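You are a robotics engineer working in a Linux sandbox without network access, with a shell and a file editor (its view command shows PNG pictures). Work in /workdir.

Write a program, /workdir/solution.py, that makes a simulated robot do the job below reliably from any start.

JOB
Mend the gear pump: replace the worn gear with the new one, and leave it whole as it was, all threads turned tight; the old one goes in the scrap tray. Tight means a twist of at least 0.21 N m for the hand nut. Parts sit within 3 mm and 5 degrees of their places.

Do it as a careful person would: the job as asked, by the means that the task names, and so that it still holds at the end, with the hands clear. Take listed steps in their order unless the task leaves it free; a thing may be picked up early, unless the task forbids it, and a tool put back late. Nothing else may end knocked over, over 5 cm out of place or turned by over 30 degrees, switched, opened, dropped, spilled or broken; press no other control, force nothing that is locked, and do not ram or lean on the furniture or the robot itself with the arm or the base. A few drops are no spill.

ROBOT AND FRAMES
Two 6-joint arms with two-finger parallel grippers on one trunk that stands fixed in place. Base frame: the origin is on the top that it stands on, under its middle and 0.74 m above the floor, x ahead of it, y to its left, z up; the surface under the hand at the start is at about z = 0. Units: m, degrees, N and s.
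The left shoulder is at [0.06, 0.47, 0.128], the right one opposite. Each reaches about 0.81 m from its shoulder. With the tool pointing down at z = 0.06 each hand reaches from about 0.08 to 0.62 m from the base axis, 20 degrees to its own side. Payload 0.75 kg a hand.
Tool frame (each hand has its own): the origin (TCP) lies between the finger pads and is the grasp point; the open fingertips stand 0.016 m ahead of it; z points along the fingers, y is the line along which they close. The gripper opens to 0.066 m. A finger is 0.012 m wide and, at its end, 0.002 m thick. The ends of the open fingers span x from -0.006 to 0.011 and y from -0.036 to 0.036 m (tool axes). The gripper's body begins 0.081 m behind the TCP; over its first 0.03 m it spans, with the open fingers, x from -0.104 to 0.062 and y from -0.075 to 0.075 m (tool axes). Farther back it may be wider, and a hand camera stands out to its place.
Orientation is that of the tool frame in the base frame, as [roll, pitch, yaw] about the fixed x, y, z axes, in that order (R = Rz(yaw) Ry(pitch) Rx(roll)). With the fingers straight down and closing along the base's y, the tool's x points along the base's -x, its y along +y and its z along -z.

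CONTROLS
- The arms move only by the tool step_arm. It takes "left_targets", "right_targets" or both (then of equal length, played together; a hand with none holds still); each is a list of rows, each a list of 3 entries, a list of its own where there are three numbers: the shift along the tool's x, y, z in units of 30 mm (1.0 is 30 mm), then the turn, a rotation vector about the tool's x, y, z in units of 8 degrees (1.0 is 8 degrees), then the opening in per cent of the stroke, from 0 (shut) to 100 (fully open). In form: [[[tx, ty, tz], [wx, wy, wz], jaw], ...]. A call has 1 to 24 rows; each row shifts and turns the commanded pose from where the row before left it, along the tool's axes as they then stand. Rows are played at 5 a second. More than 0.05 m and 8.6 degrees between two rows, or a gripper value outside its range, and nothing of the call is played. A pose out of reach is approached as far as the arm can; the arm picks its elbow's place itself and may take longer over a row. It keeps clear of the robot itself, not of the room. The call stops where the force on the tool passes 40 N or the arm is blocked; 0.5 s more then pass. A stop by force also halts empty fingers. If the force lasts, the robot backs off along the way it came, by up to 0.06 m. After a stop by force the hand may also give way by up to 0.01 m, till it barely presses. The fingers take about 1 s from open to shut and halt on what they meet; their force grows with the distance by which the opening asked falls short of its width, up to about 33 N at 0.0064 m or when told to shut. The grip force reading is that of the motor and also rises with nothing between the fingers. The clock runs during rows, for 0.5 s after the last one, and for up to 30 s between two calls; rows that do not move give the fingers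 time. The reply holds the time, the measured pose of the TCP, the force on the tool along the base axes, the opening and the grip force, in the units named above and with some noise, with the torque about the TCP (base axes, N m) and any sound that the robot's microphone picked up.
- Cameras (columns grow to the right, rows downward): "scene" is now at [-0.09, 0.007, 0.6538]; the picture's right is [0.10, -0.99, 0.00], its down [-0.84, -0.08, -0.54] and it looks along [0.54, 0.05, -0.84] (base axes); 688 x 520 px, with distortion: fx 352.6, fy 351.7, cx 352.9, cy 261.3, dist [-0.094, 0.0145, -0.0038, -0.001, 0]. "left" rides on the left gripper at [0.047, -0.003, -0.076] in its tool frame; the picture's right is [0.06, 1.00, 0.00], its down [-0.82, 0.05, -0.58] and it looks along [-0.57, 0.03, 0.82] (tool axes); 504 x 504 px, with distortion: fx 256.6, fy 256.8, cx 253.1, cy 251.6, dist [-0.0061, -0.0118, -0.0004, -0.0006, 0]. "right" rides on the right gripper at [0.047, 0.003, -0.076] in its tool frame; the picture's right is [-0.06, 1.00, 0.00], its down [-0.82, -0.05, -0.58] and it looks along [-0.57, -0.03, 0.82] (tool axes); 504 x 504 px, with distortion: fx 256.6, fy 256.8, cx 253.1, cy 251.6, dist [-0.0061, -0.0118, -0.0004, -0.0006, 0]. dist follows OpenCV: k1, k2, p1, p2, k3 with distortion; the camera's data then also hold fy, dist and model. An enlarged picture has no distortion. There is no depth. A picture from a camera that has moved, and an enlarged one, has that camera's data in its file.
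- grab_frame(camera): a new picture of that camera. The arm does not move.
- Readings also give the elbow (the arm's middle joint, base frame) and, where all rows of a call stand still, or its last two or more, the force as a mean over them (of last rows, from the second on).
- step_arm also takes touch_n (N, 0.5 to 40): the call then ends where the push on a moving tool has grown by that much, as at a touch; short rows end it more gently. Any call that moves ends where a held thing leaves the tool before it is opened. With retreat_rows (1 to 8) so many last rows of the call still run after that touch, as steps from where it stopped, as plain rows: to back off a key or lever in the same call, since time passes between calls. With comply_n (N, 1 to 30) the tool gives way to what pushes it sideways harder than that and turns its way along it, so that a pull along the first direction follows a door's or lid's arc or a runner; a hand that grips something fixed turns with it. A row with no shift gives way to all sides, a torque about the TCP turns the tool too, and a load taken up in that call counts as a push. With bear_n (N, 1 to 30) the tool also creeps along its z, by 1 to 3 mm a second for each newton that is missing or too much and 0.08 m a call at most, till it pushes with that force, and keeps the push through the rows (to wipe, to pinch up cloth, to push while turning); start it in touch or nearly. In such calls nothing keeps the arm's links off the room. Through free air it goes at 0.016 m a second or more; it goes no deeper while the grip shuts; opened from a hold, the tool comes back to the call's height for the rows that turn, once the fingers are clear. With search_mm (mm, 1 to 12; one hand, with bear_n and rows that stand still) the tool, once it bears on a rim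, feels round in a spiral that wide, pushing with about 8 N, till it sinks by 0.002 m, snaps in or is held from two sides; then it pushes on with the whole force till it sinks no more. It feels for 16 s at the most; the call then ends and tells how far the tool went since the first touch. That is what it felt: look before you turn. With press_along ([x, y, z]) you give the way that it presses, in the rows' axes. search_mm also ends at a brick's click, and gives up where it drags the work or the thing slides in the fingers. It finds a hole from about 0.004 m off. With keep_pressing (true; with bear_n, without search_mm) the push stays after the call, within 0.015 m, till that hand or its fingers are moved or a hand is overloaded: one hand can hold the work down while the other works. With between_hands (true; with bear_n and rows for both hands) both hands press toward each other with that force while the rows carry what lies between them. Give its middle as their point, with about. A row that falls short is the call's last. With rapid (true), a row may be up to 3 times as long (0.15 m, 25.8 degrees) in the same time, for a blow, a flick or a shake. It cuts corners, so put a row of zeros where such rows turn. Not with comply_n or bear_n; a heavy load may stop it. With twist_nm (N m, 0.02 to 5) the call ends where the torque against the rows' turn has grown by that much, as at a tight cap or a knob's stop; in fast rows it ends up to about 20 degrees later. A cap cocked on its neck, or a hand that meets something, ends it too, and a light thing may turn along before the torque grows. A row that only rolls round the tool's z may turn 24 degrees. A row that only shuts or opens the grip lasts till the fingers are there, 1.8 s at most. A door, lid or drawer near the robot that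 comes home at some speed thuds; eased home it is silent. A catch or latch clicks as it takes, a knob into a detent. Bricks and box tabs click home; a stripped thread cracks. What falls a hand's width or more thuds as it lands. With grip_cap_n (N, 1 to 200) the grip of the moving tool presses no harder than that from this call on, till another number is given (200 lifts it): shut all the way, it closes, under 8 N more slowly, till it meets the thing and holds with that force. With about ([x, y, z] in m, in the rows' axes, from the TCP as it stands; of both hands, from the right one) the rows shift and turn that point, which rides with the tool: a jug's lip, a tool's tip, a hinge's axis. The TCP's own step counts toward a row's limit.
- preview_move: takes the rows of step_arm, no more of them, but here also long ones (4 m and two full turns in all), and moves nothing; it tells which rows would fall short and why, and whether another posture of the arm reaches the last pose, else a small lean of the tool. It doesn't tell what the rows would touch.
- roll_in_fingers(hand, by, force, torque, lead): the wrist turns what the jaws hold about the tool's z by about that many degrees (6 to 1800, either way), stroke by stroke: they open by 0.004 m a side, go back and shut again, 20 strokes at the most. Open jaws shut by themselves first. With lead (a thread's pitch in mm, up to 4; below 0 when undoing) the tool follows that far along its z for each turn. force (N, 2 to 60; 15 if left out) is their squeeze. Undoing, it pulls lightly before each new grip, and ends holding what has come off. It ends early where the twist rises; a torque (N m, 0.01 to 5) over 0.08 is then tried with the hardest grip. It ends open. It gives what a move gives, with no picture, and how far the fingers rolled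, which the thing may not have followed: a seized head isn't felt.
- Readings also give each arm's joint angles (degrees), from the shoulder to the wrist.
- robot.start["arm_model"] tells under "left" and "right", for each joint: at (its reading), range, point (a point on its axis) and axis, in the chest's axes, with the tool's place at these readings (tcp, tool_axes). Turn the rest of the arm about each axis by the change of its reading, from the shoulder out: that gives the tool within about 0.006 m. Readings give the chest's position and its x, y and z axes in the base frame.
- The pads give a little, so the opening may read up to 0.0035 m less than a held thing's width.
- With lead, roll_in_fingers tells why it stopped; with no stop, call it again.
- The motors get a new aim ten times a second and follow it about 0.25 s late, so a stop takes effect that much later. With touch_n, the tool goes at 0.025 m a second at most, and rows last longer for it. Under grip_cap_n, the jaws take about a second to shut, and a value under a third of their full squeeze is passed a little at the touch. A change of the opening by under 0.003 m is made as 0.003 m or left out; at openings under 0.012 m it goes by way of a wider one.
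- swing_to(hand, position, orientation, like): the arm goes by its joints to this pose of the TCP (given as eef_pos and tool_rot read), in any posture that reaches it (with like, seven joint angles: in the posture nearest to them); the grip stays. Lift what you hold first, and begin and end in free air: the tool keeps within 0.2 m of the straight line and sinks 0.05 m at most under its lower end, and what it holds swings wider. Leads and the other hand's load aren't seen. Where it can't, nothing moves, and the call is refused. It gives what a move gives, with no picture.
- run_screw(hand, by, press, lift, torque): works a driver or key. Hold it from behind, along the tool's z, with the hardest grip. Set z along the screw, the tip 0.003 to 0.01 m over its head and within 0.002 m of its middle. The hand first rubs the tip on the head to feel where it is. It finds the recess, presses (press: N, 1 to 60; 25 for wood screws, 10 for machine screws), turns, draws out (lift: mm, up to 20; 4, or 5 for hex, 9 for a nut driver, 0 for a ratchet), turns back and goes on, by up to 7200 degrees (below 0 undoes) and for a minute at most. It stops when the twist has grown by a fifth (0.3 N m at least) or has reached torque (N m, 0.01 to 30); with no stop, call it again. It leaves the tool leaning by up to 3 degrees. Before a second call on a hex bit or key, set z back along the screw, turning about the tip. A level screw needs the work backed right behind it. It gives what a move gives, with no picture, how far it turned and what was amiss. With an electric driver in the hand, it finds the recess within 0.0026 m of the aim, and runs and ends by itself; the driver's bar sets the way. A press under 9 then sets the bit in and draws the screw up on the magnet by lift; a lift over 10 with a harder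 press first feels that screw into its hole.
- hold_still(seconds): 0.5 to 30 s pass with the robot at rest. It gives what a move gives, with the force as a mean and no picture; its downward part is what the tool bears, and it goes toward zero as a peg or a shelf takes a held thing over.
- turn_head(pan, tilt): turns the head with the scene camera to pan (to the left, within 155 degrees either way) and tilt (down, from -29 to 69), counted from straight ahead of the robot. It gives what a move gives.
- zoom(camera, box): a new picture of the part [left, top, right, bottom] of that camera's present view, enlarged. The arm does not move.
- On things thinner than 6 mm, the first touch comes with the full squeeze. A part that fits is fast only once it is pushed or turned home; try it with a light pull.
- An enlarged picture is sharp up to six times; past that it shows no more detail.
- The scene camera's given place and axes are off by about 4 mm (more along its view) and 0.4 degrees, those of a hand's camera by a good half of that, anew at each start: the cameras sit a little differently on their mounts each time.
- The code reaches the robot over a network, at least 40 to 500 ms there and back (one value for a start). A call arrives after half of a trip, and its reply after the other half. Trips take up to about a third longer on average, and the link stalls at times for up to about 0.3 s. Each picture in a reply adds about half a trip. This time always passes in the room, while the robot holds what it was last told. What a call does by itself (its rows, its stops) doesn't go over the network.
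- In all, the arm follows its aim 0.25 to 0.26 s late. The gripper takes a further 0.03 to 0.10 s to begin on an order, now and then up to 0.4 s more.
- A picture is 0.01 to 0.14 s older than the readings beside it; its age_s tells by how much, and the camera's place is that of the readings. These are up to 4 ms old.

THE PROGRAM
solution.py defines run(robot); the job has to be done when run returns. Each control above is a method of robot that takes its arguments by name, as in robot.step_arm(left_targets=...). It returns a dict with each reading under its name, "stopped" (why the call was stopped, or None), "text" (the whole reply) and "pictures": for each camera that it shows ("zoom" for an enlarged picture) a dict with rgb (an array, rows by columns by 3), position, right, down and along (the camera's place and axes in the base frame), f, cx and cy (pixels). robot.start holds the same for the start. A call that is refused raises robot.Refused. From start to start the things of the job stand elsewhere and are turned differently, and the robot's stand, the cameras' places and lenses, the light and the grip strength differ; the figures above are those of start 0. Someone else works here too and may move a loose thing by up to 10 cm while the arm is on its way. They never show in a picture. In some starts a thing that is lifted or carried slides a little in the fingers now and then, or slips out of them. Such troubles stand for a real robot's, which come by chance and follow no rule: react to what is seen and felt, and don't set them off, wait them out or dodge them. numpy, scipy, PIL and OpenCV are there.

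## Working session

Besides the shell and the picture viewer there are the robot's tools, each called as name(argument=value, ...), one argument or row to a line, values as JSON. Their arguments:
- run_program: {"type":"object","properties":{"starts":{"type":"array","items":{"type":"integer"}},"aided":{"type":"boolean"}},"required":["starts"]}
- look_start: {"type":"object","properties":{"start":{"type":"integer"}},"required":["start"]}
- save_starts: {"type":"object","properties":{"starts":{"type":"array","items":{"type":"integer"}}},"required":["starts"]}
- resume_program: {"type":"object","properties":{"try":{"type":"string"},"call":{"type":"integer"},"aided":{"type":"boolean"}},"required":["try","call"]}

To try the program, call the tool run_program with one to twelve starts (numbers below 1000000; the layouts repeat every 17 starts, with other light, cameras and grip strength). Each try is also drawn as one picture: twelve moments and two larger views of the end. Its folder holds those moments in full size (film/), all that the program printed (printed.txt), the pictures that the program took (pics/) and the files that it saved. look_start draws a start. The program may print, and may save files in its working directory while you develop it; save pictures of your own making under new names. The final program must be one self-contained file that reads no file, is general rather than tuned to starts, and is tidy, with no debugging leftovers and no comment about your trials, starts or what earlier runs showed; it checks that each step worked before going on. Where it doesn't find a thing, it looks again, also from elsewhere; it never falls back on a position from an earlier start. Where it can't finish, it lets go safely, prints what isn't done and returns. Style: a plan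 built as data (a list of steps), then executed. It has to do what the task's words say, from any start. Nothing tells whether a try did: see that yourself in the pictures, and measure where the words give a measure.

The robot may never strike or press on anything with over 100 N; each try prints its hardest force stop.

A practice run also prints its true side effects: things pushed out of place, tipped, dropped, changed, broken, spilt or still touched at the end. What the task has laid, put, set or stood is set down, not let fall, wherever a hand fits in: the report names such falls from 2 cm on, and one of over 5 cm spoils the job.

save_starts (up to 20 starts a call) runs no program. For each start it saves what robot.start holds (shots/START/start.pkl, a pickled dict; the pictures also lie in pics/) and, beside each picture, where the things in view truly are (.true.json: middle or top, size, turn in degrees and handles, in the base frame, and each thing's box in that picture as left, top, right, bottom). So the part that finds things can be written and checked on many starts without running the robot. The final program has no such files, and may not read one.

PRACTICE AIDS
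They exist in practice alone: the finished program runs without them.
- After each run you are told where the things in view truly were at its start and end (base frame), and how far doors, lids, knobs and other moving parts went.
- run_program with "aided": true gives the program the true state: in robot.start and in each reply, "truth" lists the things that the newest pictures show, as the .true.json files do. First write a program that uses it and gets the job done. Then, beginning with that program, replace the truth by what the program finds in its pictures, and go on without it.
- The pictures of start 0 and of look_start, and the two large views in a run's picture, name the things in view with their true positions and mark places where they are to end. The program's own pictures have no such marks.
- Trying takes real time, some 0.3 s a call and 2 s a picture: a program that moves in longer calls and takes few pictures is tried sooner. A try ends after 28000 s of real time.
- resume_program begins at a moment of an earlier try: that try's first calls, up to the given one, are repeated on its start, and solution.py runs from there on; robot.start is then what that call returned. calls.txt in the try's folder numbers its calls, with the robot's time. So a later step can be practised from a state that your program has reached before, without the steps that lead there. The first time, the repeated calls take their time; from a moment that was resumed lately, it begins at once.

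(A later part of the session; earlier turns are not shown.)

```bash
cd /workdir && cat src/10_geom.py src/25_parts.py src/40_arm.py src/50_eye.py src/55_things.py
```

```text
"""Mends the gear pump with the left arm: strips it, swaps the worn gear for the new one and closes it again.

Every part is found by fitting its shape to the edges in a picture. The steps are listed in PLAN, at the end.
"""

from contextlib import suppress
from dataclasses import dataclass, field
from itertools import combinations, islice

import cv2
import numpy as np
from scipy import linalg, ndimage
from scipy.spatial.transform import Rotation

MM = 1e-3
DEG = np.pi / 180


# ----------------------------------------------------------------------------
# Poses: 4 x 4 matrices. A twist is a shift followed by a rotation vector.
# ----------------------------------------------------------------------------

def make_pose(position=(0, 0, 0), axes=np.eye(3)):
    pose = np.eye(4)
    pose[:3, :3], pose[:3, 3] = axes, position
    return pose


def shift(x=0.0, y=0.0, z=0.0):
    return make_pose((x, y, z))


def from_twist(twist):
    return make_pose(twist[:3], Rotation.from_rotvec(twist[3:]).as_matrix())


def to_twist(pose):
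    return np.r_[pose[:3, 3], Rotation.from_matrix(pose[:3, :3]).as_rotvec()]


def turn(x=0.0, y=0.0, z=0.0):
    return from_twist([0, 0, 0, x, y, z])


def inv(pose):
    return make_pose(-pose[:3, :3].T @ pose[:3, 3], pose[:3, :3].T)


def apply(pose, points):
    return np.asarray(points) @ pose[:3, :3].T + pose[:3, 3]


def level(position, yaw=0.0):
    """The pose of a thing that stands upright."""
    return shift(*position) @ turn(z=yaw)


def downward(position, yaw=0.0):
    """A tool pose with the fingers down and the camera's side toward yaw."""
    return level(position, yaw) @ turn(x=np.pi)


def yaw_of(pose):
    return np.arctan2(pose[1, 0], pose[0, 0])


def tilt_of(pose):
    return np.arccos(np.clip(pose[2, 2], -1, 1))


def wrap(angle, period=2 * np.pi):
    return (angle + period / 2) % period - period / 2


def norm(vector):
    return np.linalg.norm(vector, axis=-1)


def spread(xy, z, tilt, yaw):
    """The covariance of a twist, from standard deviations in millimetres and degrees."""
    return np.diag([xy * MM, xy * MM, z * MM, tilt * DEG, tilt * DEG, yaw * DEG]) ** 2


# ----------------------------------------------------------------------------
# The shapes of the things, each upright on its own origin with x along its length
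# ----------------------------------------------------------------------------

STROKE = 66 * MM
TIP = 15.6 * MM  # the fingertips, ahead of the TCP

STUDS = (46, -46)
POCKETS = (15.4, -15.4)
STUD_TOP = 94.3 * MM
PUMP = ([Prism(159.6, 89.8, 1, (0, 7.4)),
         Prism(115.8, 57.5, 10.2, (7.4, 47.9), holes=[(x, 40) for x in POCKETS], shows='t', spacing=1.5),
         Prism(25, 92, 1, (16, 40), shows='')]
        + [cylinder(6, (10.3, 11.35), (x, y)) for x in (70, -70) for y in (35, -35)]
        + [cylinder(8, (48, 91), (x, 0), shows='') for x in STUDS]
        + [cylinder(6, (93.5, 94.3), (x, 0)) for x in STUDS])
PLATE_HOLES = [(x, 9.55) for x in STUDS] + [(x, 13.3) for x in POCKETS]
WEAR_PLATE = [Prism(113.85, 47.85, 10, (0, 8), holes=PLATE_HOLES, spacing=1.5)]
BEARING_PLATE = [Prism(113.9, 50.95, 10, (0, 10), holes=PLATE_HOLES, spacing=1.5)]
COVER = [Prism(113.4, 53.5, 9.9, (0, 9), holes=[(x, 10) for x in STUDS], spacing=1.5),
         Prism(42, 22, 3, (9, 21), shows='')]
BOSS_TOP = [Prism(40, 20, 3, (9, 21), shows='t', spacing=1.5)]
NUT = [cylinder(diameter, z, holes=[(0, 8.4)], shows='thbs', spacing=1.2)
       for diameter, z in [(28.6, (5, 17.2)), (18, (0, 5))]]
GEAR = [Cog(10, [(10.75, 1.85), (13.6, 2.16), (15.8, 1.81), (17.7, 0.67)], (13.6, 32.4)),
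        cylinder(12, (32.4, 48.3), shows='tbs', spacing=1.2), cylinder(9, (48.3, 50)),
        cylinder(12, (1.7, 13.6), shows='tbs', spacing=1.2), cylinder(9, (0, 1.7))]
TRAY = [Walls(129, 109.6, 9.5, (0, 35), spacing=3)]
ROBOT_POST = [cylinder(110, (0, 700))]
ARM_FOOT = [cylinder(220, (0, 15)), cylinder(150, (15, 150))]


class Fingers:
    """The outline of the fingers as the hand's camera sees it, in the tool's frame."""

    INNER_ROOT, TIP_BACK, TIP_FRONT = (-17.44, 4.56, -30), (-1.06, 0, 15.37), (8.94, 0, 15.33)
    TIP_OUTER, OUTER_ROOT = (8.94, 1.69, 15.33), (13.93, 12.94, -10)
    SHADOW = [(-28.3, 7.6, -60), TIP_BACK, TIP_FRONT, TIP_OUTER, (15.9, 17.4, -20),
              (15.9, 90, -20), (-28.3, 90, -60)]

    def __init__(self, opening):
        self.half = opening / 2 - 0.07 * MM

    def place(self, corners, side):
        return (np.array(corners) * MM + [0, self.half, 0]) * [1, side, 1]

    def edges(self, eye):
        lines = [(self.INNER_ROOT, self.TIP_BACK), (self.TIP_BACK, self.TIP_FRONT),
                 (self.TIP_OUTER, self.OUTER_ROOT)]
        return [resample(self.place(line, side), MM, closed=False) for line in lines for side in (1, -1)]

    def hides(self, points, eye, margin):
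        return np.zeros(len(points), bool)


HAND_BODY = np.array([(x, y, z) for x in np.linspace(-0.104, 0.062, 9) for y in np.linspace(-0.075, 0.075, 7)
                      for z in (-0.081, -0.111)]
                     + [(0.05 * np.cos(n), 0.05 * np.sin(n), z) for n in range(6) for z in (-0.17, -0.23)])


def finger_points(opening):
    """Points on the outside of the fingers, in the tool's frame."""
    return np.array([(x, side * y, TIP - rise) for rise in np.arange(0, 91, 10) * MM for side in (1, -1)
                     for x in (-1 * MM - 0.36 * rise, 4 * MM, 9 * MM + 0.2 * rise)
                     for y in (opening / 2, opening / 2 + 2 * MM + 0.45 * rise)])


# ----------------------------------------------------------------------------
# The arm: its readings are corrected by what its camera sees, and its commands
# lead each joint by that joint's friction.
# ----------------------------------------------------------------------------

JOINTS = [0, 1, 3, 4, 5, 6]
JOINT_STIFFNESS = 200  # N m per radian
WRIST_END = 165 * DEG


class Trouble(Exception):
    """A step did not come out as it should."""


class OutOfReach(Trouble):
    """The arm cannot take a pose."""


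class Arm:
    def __init__(self, robot):
        self.robot = robot
        model = robot.start['arm_model']['left']
        chest = make_pose(robot.start['chest position'], np.transpose(robot.start['chest axes']))
        self.pivots = apply(chest, model['point'])[JOINTS]
        axes = np.array(model['axis'])[JOINTS] @ chest[:3, :3].T
        self.axes = axes / norm(axes)[:, None]
        self.model_angles = np.array(model['at'])[JOINTS] * DEG
        self.ranges = np.array(model['range'])[JOINTS] * DEG
        tool_axes = Rotation.from_matrix(np.transpose(model['tool_axes'])).as_matrix()
        self.model_pose = chest @ make_pose(model['tcp'], tool_axes)
        self.wrist = apply(inv(self.model_pose), self.pivots[4])
        self.span = norm(np.diff(self.pivots[[1, 2, 4]], axis=0)).sum() - 15 * MM
        self.sightings = []
        self.usual_leads = np.array([[-0.25, -1.6, -0.65, -0.25, -0.35, -0.3],
                                     [0.25, 0.05, 0.05, 0.3, 0.3, 0.3]]) * DEG
        self.leads = self.usual_leads.copy()
        self.load = 0.0
        self.rows = []
        self.note(robot.start)
        self.jaw = min(self.opening, STROKE)
        self.anchor()

    def note(self, reply):
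        self.reply = reply
        axes = Rotation.from_euler('xyz', reply['left_tool_rot'], degrees=True).as_matrix()
        self.reading = make_pose(reply['left_eef_pos'], axes)
        self.angles = np.array(reply['left_joint angles'])[JOINTS] * DEG
        self.opening = reply['left_opening']
        self.holding = self.opening > 3 * MM and reply['left_grasp_force'] > 8
        self.pull = -reply['left_contact_force'][2]
        self.torque = reply['left_moment'][2]

    def chain(self, angles):
        """The tool's pose at these joint angles, and the twist that each joint gives it."""
        moved, lines = np.eye(4), []
        for pivot, axis, angle in zip(self.pivots, self.axes, angles - self.model_angles):
            lines.append((apply(moved, pivot), moved[:3, :3] @ axis))
            moved = moved @ shift(*pivot) @ turn(*axis * angle) @ shift(*-pivot)
        pose = moved @ self.model_pose
        pivots, axes = map(np.array, zip(*lines))
        pivots, axes = apply(inv(pose), pivots), axes @ pose[:3, :3]
        return pose, np.hstack([np.cross(pivots, axes), axes]).T

    def angles_for(self, reading):
        """The joint angles, near the present ones, at which the tool would read like this."""
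        angles = self.angles
        goal = self.chain(angles)[0] @ inv(self.reading) @ reading
        for _ in range(25):
            pose, jacobian = self.chain(angles)
            step = np.linalg.lstsq(jacobian, to_twist(inv(pose) @ goal), rcond=1e-4)[0]
            angles = angles + step / max(1, np.abs(step).max() / 0.35)
            if np.abs(step).max() < 1e-5:
                break
        return wrap(angles)

    def error_at(self, angles):
        """The twist from the read to the true tool pose in this posture, with its covariance."""
        jacobian = self.chain(angles)[1]
        information, pull = np.eye(6) / (3 * DEG) ** 2, np.zeros(6)
        apart = [norm((angles - posture) * [2, 1, 1, 1, 1, 0.03]) + 0.05 * abs(load - self.load)
                 for posture, load, _, _ in self.sightings]
        for rank, index in enumerate(np.argsort(apart)[:8]):
            offsets, certainty = self.sightings[index][2:]
            drift = (0.03 * DEG + 0.01 * apart[index]) ** 2 * (1 + rank)
            weight = np.linalg.solve(np.eye(6) + certainty * drift, certainty)
            information, pull = information + weight, pull + weight @ offsets
        covariance = np.linalg.inv(information)
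        return jacobian @ covariance @ pull, jacobian @ covariance @ jacobian.T

    def learn(self, reading, true_pose, information):
        """Keeps a sighting of the tool's true pose as offsets of the joints."""
        angles = self.angles_for(reading)
        jacobian = self.chain(angles)[1]
        offsets = np.linalg.solve(jacobian, to_twist(inv(reading) @ true_pose))
        self.sightings.append((angles, self.load, offsets, jacobian.T @ information @ jacobian))

    @property
    def pose(self):
        """Where the tool truly is."""
        return self.reading @ from_twist(self.error_at(self.angles)[0])

    def reading_for(self, pose):
        reading = pose
        for _ in range(2):
            reading = pose @ inv(from_twist(self.error_at(self.angles_for(reading))[0]))
        return reading

    def bearing(self, place):
        """The direction from the shoulder to a place."""
        return np.arctan2(*(place - self.pivots[0, :2])[::-1])

    def overstretched(self, pose):
        return norm(apply(pose, self.wrist) - self.pivots[1]) > self.span

    def eased(self, pose):
        """This pose of the tool, leaning outward about the fingertips if the arm is too short for it."""
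        tips = level(apply(pose, [0, 0, TIP]), self.bearing(pose[:2, 3]))
        leaning = (tips @ turn(y=-lean * DEG) @ inv(tips) @ pose for lean in range(40))
        return next((each for each in leaning if not self.overstretched(each)), pose)

    def reaches(self, pose):
        angles = self.angles_for(pose)
        margin = np.minimum(angles - self.ranges[:, 0], self.ranges[:, 1] - angles).min()
        easy_wrist = abs(angles[3]) < 70 * DEG and angles[4] > 25 * DEG
        return (margin > 6 * DEG and easy_wrist and norm(pose[:2, 3] - self.pivots[0, :2]) > 0.12
                and norm(self.chain(angles)[0][:3, 3] - pose[:3, 3]) < 5 * MM and not self.overstretched(pose))

    def led(self, reading, angles, urge=0):
        """The command for this reading, as each joint is urged on (1), back (-1) or not at all."""
        pose, jacobian = self.chain(angles)
        rest = self.leads.mean(0)
        lead = rest + np.abs(urge) * (np.where(urge > 0, self.leads[1], self.leads[0]) - rest)
        lead[:3] += pose[2, :3] @ jacobian[:3, :3] * self.load / JOINT_STIFFNESS
        return reading @ from_twist(jacobian @ lead)

    def anchor(self):
        """Gives the arm a command that is exactly known, which a stop leaves it without."""
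        self.command, rest = self.reading, self.led(self.reading, self.angles)
        self.note(self.robot.swing_to(
            hand='left', position=rest[:3, 3].tolist(), like=self.reply['left_joint angles'],
            orientation=Rotation.from_matrix(rest[:3, :3]).as_euler('xyz', degrees=True).tolist()))
        self.command = rest

    def queue(self, pose, pace=25 * MM, roll=0.0, turn_pace=8 * DEG):
        """Adds rows that go straight to this command, rolling by about that angle."""
        start = self.command
        way, change = pose[:3, 3] - start[:3, 3], inv(start) @ pose
        roll += wrap(np.arctan2(change[1, 0] - change[0, 1], change[0, 0] + change[1, 1]) - roll)
        lean = to_twist(change @ turn(z=-roll))[3:]
        count = np.ceil(max(norm(way) / pace, np.hypot(norm(lean), roll) / turn_pace, 1))
        for part in np.arange(1, count + 1) / count:
            pose = shift(*way * part) @ start @ turn(*lean * part) @ turn(z=roll * part)
            step = to_twist(inv(self.command) @ pose).round(9)
            self.rows.append([(step[:3] / 0.03).tolist(), (step[3:] / (8 * DEG)).tolist(),
                              float(np.clip(100 * self.jaw / STROKE, 0, 100))])
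            self.command = pose

    def queue_rest(self, pose=None):
        """Adds a row after which the arm pushes no way where it is, or once it is in this pose."""
        self.queue(self.led(self.reading, self.angles) if pose is None else self.led(*self.aim(pose)[:2]))

    def queue_jaw(self, width):
        self.jaw = width
        self.queue(self.command)
        self.queue(self.command)

    def queue_roll(self, angle, pace=None):
        self.queue(self.command @ turn(z=angle), roll=angle, turn_pace=pace or 23.8 * DEG)

    def play(self, **options):
        """Plays the queued rows. Tells whether all were played; only an asked-for stop may end them."""
        rows, self.rows = self.rows, []
        for first in range(0, len(rows), 24):
            self.note(self.robot.step_arm(left_targets=rows[first:first + 24], **options))
            stop, short = self.reply['stopped'], 'out of reach' in self.reply['text']
            if stop or short:
                self.anchor()
                if short:
                    raise OutOfReach('the arm could not follow')
                if 'asked' not in stop:
                    raise Trouble(stop)
                return False
        return True

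    def aim(self, pose):
        """The reading and joint angles for a true pose, and the roll that leads there."""
        goal = self.eased(self.reading_for(self.eased(pose)))
        angles = self.angles_for(goal)
        if (angles < self.ranges[:, 0]).any() or (angles > self.ranges[:, 1]).any():
            raise OutOfReach('a pose is out of reach')
        return goal, angles, (angles - self.angles) @ [1, 0, 0, 0, 0, -1]
< truncated lines 342-361 >
... DEG), -1, 1)
        if not self.push(pose, pace, **options):
            raise Trouble('the hand met something')
        left_over = np.linalg.solve(self.chain(self.angles)[1], self.left_over(goal))
        self.leads += 0.4 * np.clip(left_over, -0.3 * DEG, 0.3 * DEG) * np.array([1 - urge, 1 + urge]) / 2
        self.leads = np.clip(self.leads, self.usual_leads - 0.8 * DEG, self.usual_leads + 0.8 * DEG)

    def travel(self, pose, height):
        """Up to this height, across and down to within a few mm of a true pose."""
        goal, angles, roll = self.aim(pose)
        rise, drop = (max(height - end[2, 3], 0) for end in (self.pose, pose))
        self.queue(self.eased(shift(z=rise) @ self.led(self.reading, self.angles)))
        self.queue(self.command)
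        spin = self.angles[5] - angles[5]
        if abs(spin) > 40 * DEG:
            self.queue_roll(spin)
            roll -= spin
        end = self.led(goal, angles)
        self.queue(self.eased(shift(z=drop) @ end), 30 * MM, roll)
        self.queue(self.command)
        self.queue(end)
        self.play()
        self.left_over(goal)

    def miss(self, pose, ahead):
        """How far a point ahead of the TCP is from where this pose has it: sideways, up, tilted, turned."""
        off = to_twist(inv(pose @ shift(z=ahead)) @ self.pose @ shift(z=ahead))
        return np.array([norm(off[:2]), abs(off[2]), norm(off[3:5]), abs(off[5])])

    def settle(self, pose, within, tries=5, ahead=TIP):
        """Corrects until the tool is within so many mm and degrees of the pose."""
        for _ in range(tries):
            if (self.miss(pose, ahead) < np.multiply(within, [MM, MM, DEG, DEG])).all():
                return
            self.move(pose, 12 * MM)


# ----------------------------------------------------------------------------
# The hand's camera
# ----------------------------------------------------------------------------

def adjoint(pose):
    """Carries twists from a frame with this pose into the frame that the pose is given in."""
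    axes = pose[:3, :3]
    return np.block([[axes, np.cross(pose[:3, 3], axes.T).T], [np.zeros((3, 3)), axes]])


def box_around(view, points, margin, least):
    """A box with the picture's proportions that holds these points of the base frame."""
    pixels = np.clip(view.pixels_of(points), 0, view.size)
    low, high = pixels.min(0) - margin, pixels.max(0) + margin
    size = view.size * np.clip(((high - low) / view.size).max(), least, 0.98)
    corner = np.clip((low + high - size) / 2, 0, view.size - size)
    return [int(value) for value in np.r_[corner, corner + size]]


class HandCamera:
    DESIGN_PLACE = np.array([47.0, -2.9, -75.8]) * MM

    def __init__(self, robot, arm):
        self.robot, self.arm = robot, arm
        self.lens = View(robot.start['pictures']['left'])
        self.mount = make_pose(self.DESIGN_PLACE, (inv(arm.reading) @ self.lens.pose)[:3, :3])
        self.stated_mount = self.mount
        self.mat = np.zeros(3)
        self.stated_error = (self.lens.pose - arm.reading @ self.mount)[:3, 3]

    def look(self, at=None):
        """A picture, enlarged on these points of the base frame if any are given."""
        if at is None:
            view = View(self.robot.grab_frame(camera='left')['pictures']['left'], self.mat)
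        else:
            self.lens.pose = self.arm.pose @ self.mount
            box = box_around(self.lens, at, 14, 0.25)
            view = View(self.robot.zoom(camera='left', box=box)['pictures']['zoom'], self.mat)
        self.arm.reading = shift(*-self.stated_error) @ view.pose @ inv(self.stated_mount)
        view.pose = self.arm.pose @ self.mount
        fingers = Fingers(self.arm.opening)
        for side in (1, -1):
            outline = resample(fingers.place(fingers.SHADOW, side), MM)[0]
            cv2.fillPoly(view.blocked, [np.rint(view.project(apply(inv(self.mount), outline))).astype(np.int32)], 1)
        view.blocked = cv2.dilate(view.blocked, np.ones((9, 9)))
        return view

    def calibrate(self):
        """Finds the camera's true place on the hand from the outline of the open fingers."""
        fingers = [Fingers(self.arm.opening)]
        ends = np.vstack([points for points, _ in fingers[0].edges(None)])
        view = self.look(apply(self.arm.pose, np.vstack([ends * 1.2, ends + [0.01, 0, 0]])))
        view.blocked[:] = 0
        guess = inv(self.stated_mount)
        start = best_alignment(view, fingers, [shift(z=z * MM) @ guess for z in range(-10, 11, 2)], 45)[1]
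        fit = fit_edges(view, fingers, guess, spread(3, 3, 0.15, 0.15), reaches=(5, 3, 2, 1.5, 1), start=start)
        if fit.support > 0.85:
            self.mount = inv(fit.pose)
        return fit.support > 0.85

    def doubt(self, pose):
        """The covariance of where a thing that truly has this pose will appear."""
        into_thing = adjoint(inv(pose) @ self.arm.pose)
        doubt = 4 * self.arm.error_at(self.arm.angles)[1] + spread(0.5, 0.5, 0.15, 0.15)
        return into_thing @ doubt @ into_thing.T

    def adopt(self, view, pump_pose, fit):
        """Corrects the arm's readings by where the pump appears in this picture."""
        view.pose = pump_pose @ inv(fit.pose)
        tool = view.pose @ inv(self.mount)
        into_pump = adjoint(inv(pump_pose) @ tool)
        self.arm.learn(self.arm.reading, tool, into_pump.T @ fit.information @ into_pump / 4)


# ----------------------------------------------------------------------------
# The loose things
# ----------------------------------------------------------------------------

PITCH = 1.25 * MM
THREAD = 8 * MM  # how far a nut rises until it is off its thread
TRAY_FLOOR = 4 * MM
PLATE_END = 42 * MM  # how far from a plate's middle its sides are still straight under the fingers
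PINCH = 28 * MM  # how far from its middle the cover is taken to turn it over
FALLEN = 25 * DEG  # a nut or gear that leans more has fallen over
ASLANT = 5 * DEG  # a plate that leans more lies on something
YAWS = np.arange(0, 360, 15) * DEG


@dataclass(eq=False)
class Thing:
    shape: list
    colour: Colour
    size: float              # of its patch of colour
    period: float            # the turn after which it looks the same; 0 if it is round
    hold: tuple              # how far behind its middle the TCP goes, and how high the fingertips
    width: float = 0.0       # between the fingers
    weight: float = 0.0
    entry: float = 0.0       # how far over its home it first meets the pump
    rests: tuple = (0,)      # the tilts, in degrees, at which it can be let go
    home: np.ndarray = None  # in the pump's frame
    pose: np.ndarray = None  # as last known, in the base frame
    fallen: bool = False     # when it was last found; it is then taken across its body
    shunned: list = field(default_factory=list)  # the tool's poses from which it could not be seen or reached

    @property
    def height(self):
        return max(solid.top for solid in self.shape)

    @property
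    def middle(self):
        """The height of the middle of its body."""
        return (self.shape[0].bottom + self.shape[0].top) / 2

    @property
    def centre(self):
        return apply(self.pose, [0, 0, self.middle])

    @property
    def is_plate(self):
        return self.period == np.pi and self.home is not None

    @property
    def topples(self):
        return len(self.rests) > 1

    @property
    def overturned(self):
        return self.shape is COVER and self.pose[2, 2] < 0

    @property
    def aslant(self):
        return self.is_plate and tilt_of(self.face_up(self.pose)) > ASLANT

    @property
    def proof(self):
        """The share of its edges that a picture must show."""
        return 0.8 if self.is_plate else 0.68

    @property
    def jaw(self):
        """The opening with which to reach round it."""
        if self.fallen:
            return 2 * self.shape[0].corner + 13 * MM
        return STROKE if self.is_plate else self.width + (14 if self.period else 7) * MM

    def jaw_at(self, tool):
        """The same for this pose of the tool, which matters once it has fallen."""
        if not self.fallen:
            return self.jaw
        corners = corners_of(self.shape, inv(tool) @ self.pose)
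        return min(2 * np.abs(corners[corners[:, 2] < TIP + 2 * MM, 1]).max(initial=0) + 13 * MM, STROKE)

    def resting(self, place, azimuth=0.0, tilt=0.0, spin=0.0):
        """Its pose on a floor at this place, with its top leaning toward azimuth."""
        pose = turn(z=azimuth) @ turn(y=tilt) @ turn(z=spin) @ shift(z=-self.middle)
        return shift(*place) @ shift(z=-corners_of(self.shape, pose)[:, 2].min()) @ pose

    def restings(self, place):
        """The ways in which it may have come to lie at this place; but for the cover, either face may be up."""
        tilts = range(15, 91 if self.topples else 61 if self.is_plate else 0, 15)
        ways = [(0, 0)] + [(tilt, spin) for tilt in tilts for spin in ((0, 90) if self.is_plate else (0,))]
        return [self.resting(place, azimuth, tilt * DEG, spin * DEG)
                for tilt, spin in ways + [(180, 0)] * (self.shape is COVER) for azimuth in np.arange(0, 360, 10) * DEG]

    def askew(self, seat):
        """The ways in which it may have jammed on falling back toward this seat."""
        middle = seat @ shift(z=self.middle + self.entry / 2)
        return [middle @ turn(*np.multiply((np.cos(way), np.sin(way)), ring * 12 * DEG)) @ shift(z=-self.middle)
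                for ring in range(1, 5 if self.topples else 3) for way in np.arange(0, 360, 60 / ring) * DEG]

    def turned(self, pose):
        """This pose at all turns that look different."""
        return [pose @ turn(z=yaw - self.period / 2) for yaw in np.arange(0, self.period or DEG, 4.5 * DEG)]

    def flipped(self, pose):
        """This pose with the two faces of the body exchanged."""
        return pose @ shift(z=self.middle) @ turn(x=np.pi) @ shift(z=-self.middle)

    def face_up(self, pose):
        return pose if pose[2, 2] >= 0 else self.flipped(pose)

    def facing(self, pose, yaw):
        """Of the poses that look just like this one, that which is turned nearest to yaw."""
        off = wrap(yaw - yaw_of(pose))
        return pose @ turn(z=np.round(off / self.period) * self.period if self.period else off)

    def grasp(self, pose, yaw):
        """The tool's pose on this thing as it stands so, with the camera's side toward about yaw.

        The tool leans with a plate that lies aslant; lengthwise, only part of the way if that is steep.
        """
        behind = shift(x=-self.hold[0], z=-TIP)
        if self.is_plate:
            pose = self.facing(self.face_up(pose), yaw)
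            yaw, pitch = yaw_of(pose), np.arcsin(pose[2, 0])
            if tilt_of(pose) > ASLANT:
                steep = turn(y=pitch - np.clip(pitch, -25 * DEG, 25 * DEG))
                return pose @ shift(z=self.middle) @ steep @ downward((0, 0, self.hold[1] - self.middle)) @ behind
        return downward(apply(pose, [0, 0, self.hold[1]]), yaw) @ behind

    def grasps_from_above(self, pose):
        return [self.grasp(pose, yaw) for yaw in YAWS]

    def grasps(self):
        """The tool's poses on it. If it has fallen, some lean the same way, so as to turn it up."""
        if self.aslant:
            return self.grasps_along(0)
        if not self.fallen:
            return self.grasps_from_above(self.pose)
        tilt, floor = tilt_of(self.pose), corners_of(self.shape, self.pose)[:, 2].min()
        leans = [(yaw, lean * min(tilt / 90, DEG)) for yaw, most in [(0, 50), (np.pi, 40)]
                 for lean in range(10, most + 1, 10)]
        point = self.centre if tilt > 60 * DEG else apply(self.pose, [0, 0, self.hold[1] + 7 * MM])
        tools = []
        for azimuth in YAWS if tilt > 165 * DEG else [np.arctan2(self.pose[1, 2], self.pose[0, 2])]:
            for yaw, lean in leans + [(yaw, 0) for yaw in YAWS]:
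                tool = level(point, azimuth) @ turn(y=lean) @ downward((0, 0, TIP - 7 * MM), yaw) @ shift(x=-4 * MM)
                tips = apply(tool, finger_points(self.jaw))[:, 2].min()
                tools.append(shift(z=max(floor + 3 * MM - tips, 0)) @ tool)
        return tools

    def grasps_along(self, *places):
        """Grasps of a plate at these distances from its middle; in some, one finger is close by its side."""
        play = (STROKE - self.width) / 2 - 2.5 * MM
        return [self.grasp(self.pose @ shift(x, y), yaw_of(self.pose) + yaw)
                for yaw in (0, np.pi) for x in places for y in (0, play, -play)]

    def side_grasps(self):
        """Grasps of a plate that may be near an end, and so are fit only to slide it."""
        return self.grasps_along(PLATE_END, -PLATE_END, 0)

    def pinches(self):
        """Grasps of a plate in which it can swing."""
        return self.grasps_along(PINCH, -PINCH)[::3]

    def somersault(self, pinch):
        """The tool's poses that rear an overturned plate up on its far end and lay it back, all where it lies."""
        body = self.shape[0]
        end, outward = body.core[0] + body.corner, (apply(pinch, [self.hold[0], 0, 0]) - self.centre)[:2] / PINCH
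        for angle in np.array([25, 50, 70, 90, 110, 130, 155, 177]) * DEG:
            foot = end * min(angle / (35 * DEG) - 1, 1)
            along = foot + (end + PINCH) * np.cos(angle) - PINCH
            rise = (end + PINCH) * min(np.sin(angle), 0.97) + self.middle * abs(np.cos(angle))
            yield shift(*outward * along, rise - self.height + self.middle) @ pinch

    def footprint(self):
        """Points under it and under the open fingers round it, in its own frame."""
        if self.fallen:
            return np.vstack([lifted(cylinder(size, (0, 0)).rim[0][::4], 0) for size in (20, 40, 60)])
        rim = lifted(self.shape[0].rim[0][::4], 0)
        fingers = [(x, side * (self.jaw / 2 + 9 * MM), 0) for x in (-8 * MM, 8 * MM) for side in (1, -1)]
        return np.vstack([rim, rim * [1, 0, 1], fingers])


def loose_things():
    def nut(x):
        return Thing(NUT, BLACK, 0.029, 0, (0, 9 * MM), 28.4 * MM, 0.4, STUD_TOP - 0.075,
                     rests=(0, 18, 90, 106), home=shift(x * MM, 0, 0.075))

    def plate(shape, colour, width, weight, z):
        return Thing(shape, colour, 0.06, np.pi, (3.5 * MM, 2 * MM), width * MM, weight, STUD_TOP - z, home=shift(z=z))

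    def gear(colour):
        return Thing(GEAR, colour, 0.036, 36 * DEG, (3.5 * MM, 35.5 * MM), 12 * MM, 1.2, 25 * MM, rests=(0, 50, 90))

    return {'left nut': nut(STUDS[0]), 'right nut': nut(STUDS[1]),
            'cover': plate(COVER, STEEL, 53.8, 4.3, 0.066),
            'bearing plate': plate(BEARING_PLATE, BRONZE, 50.8, 4.5, 0.056),
            'wear plate': plate(WEAR_PLATE, WHITE, 47.9, 0.6, 0.048),
            'drive gear': gear(STEEL), 'worn gear': gear(BROWN), 'new gear': gear(BRASS),
            'tray': Thing(TRAY, RED, 0.11, np.pi, (0, 40 * MM), 12 * MM)}
```

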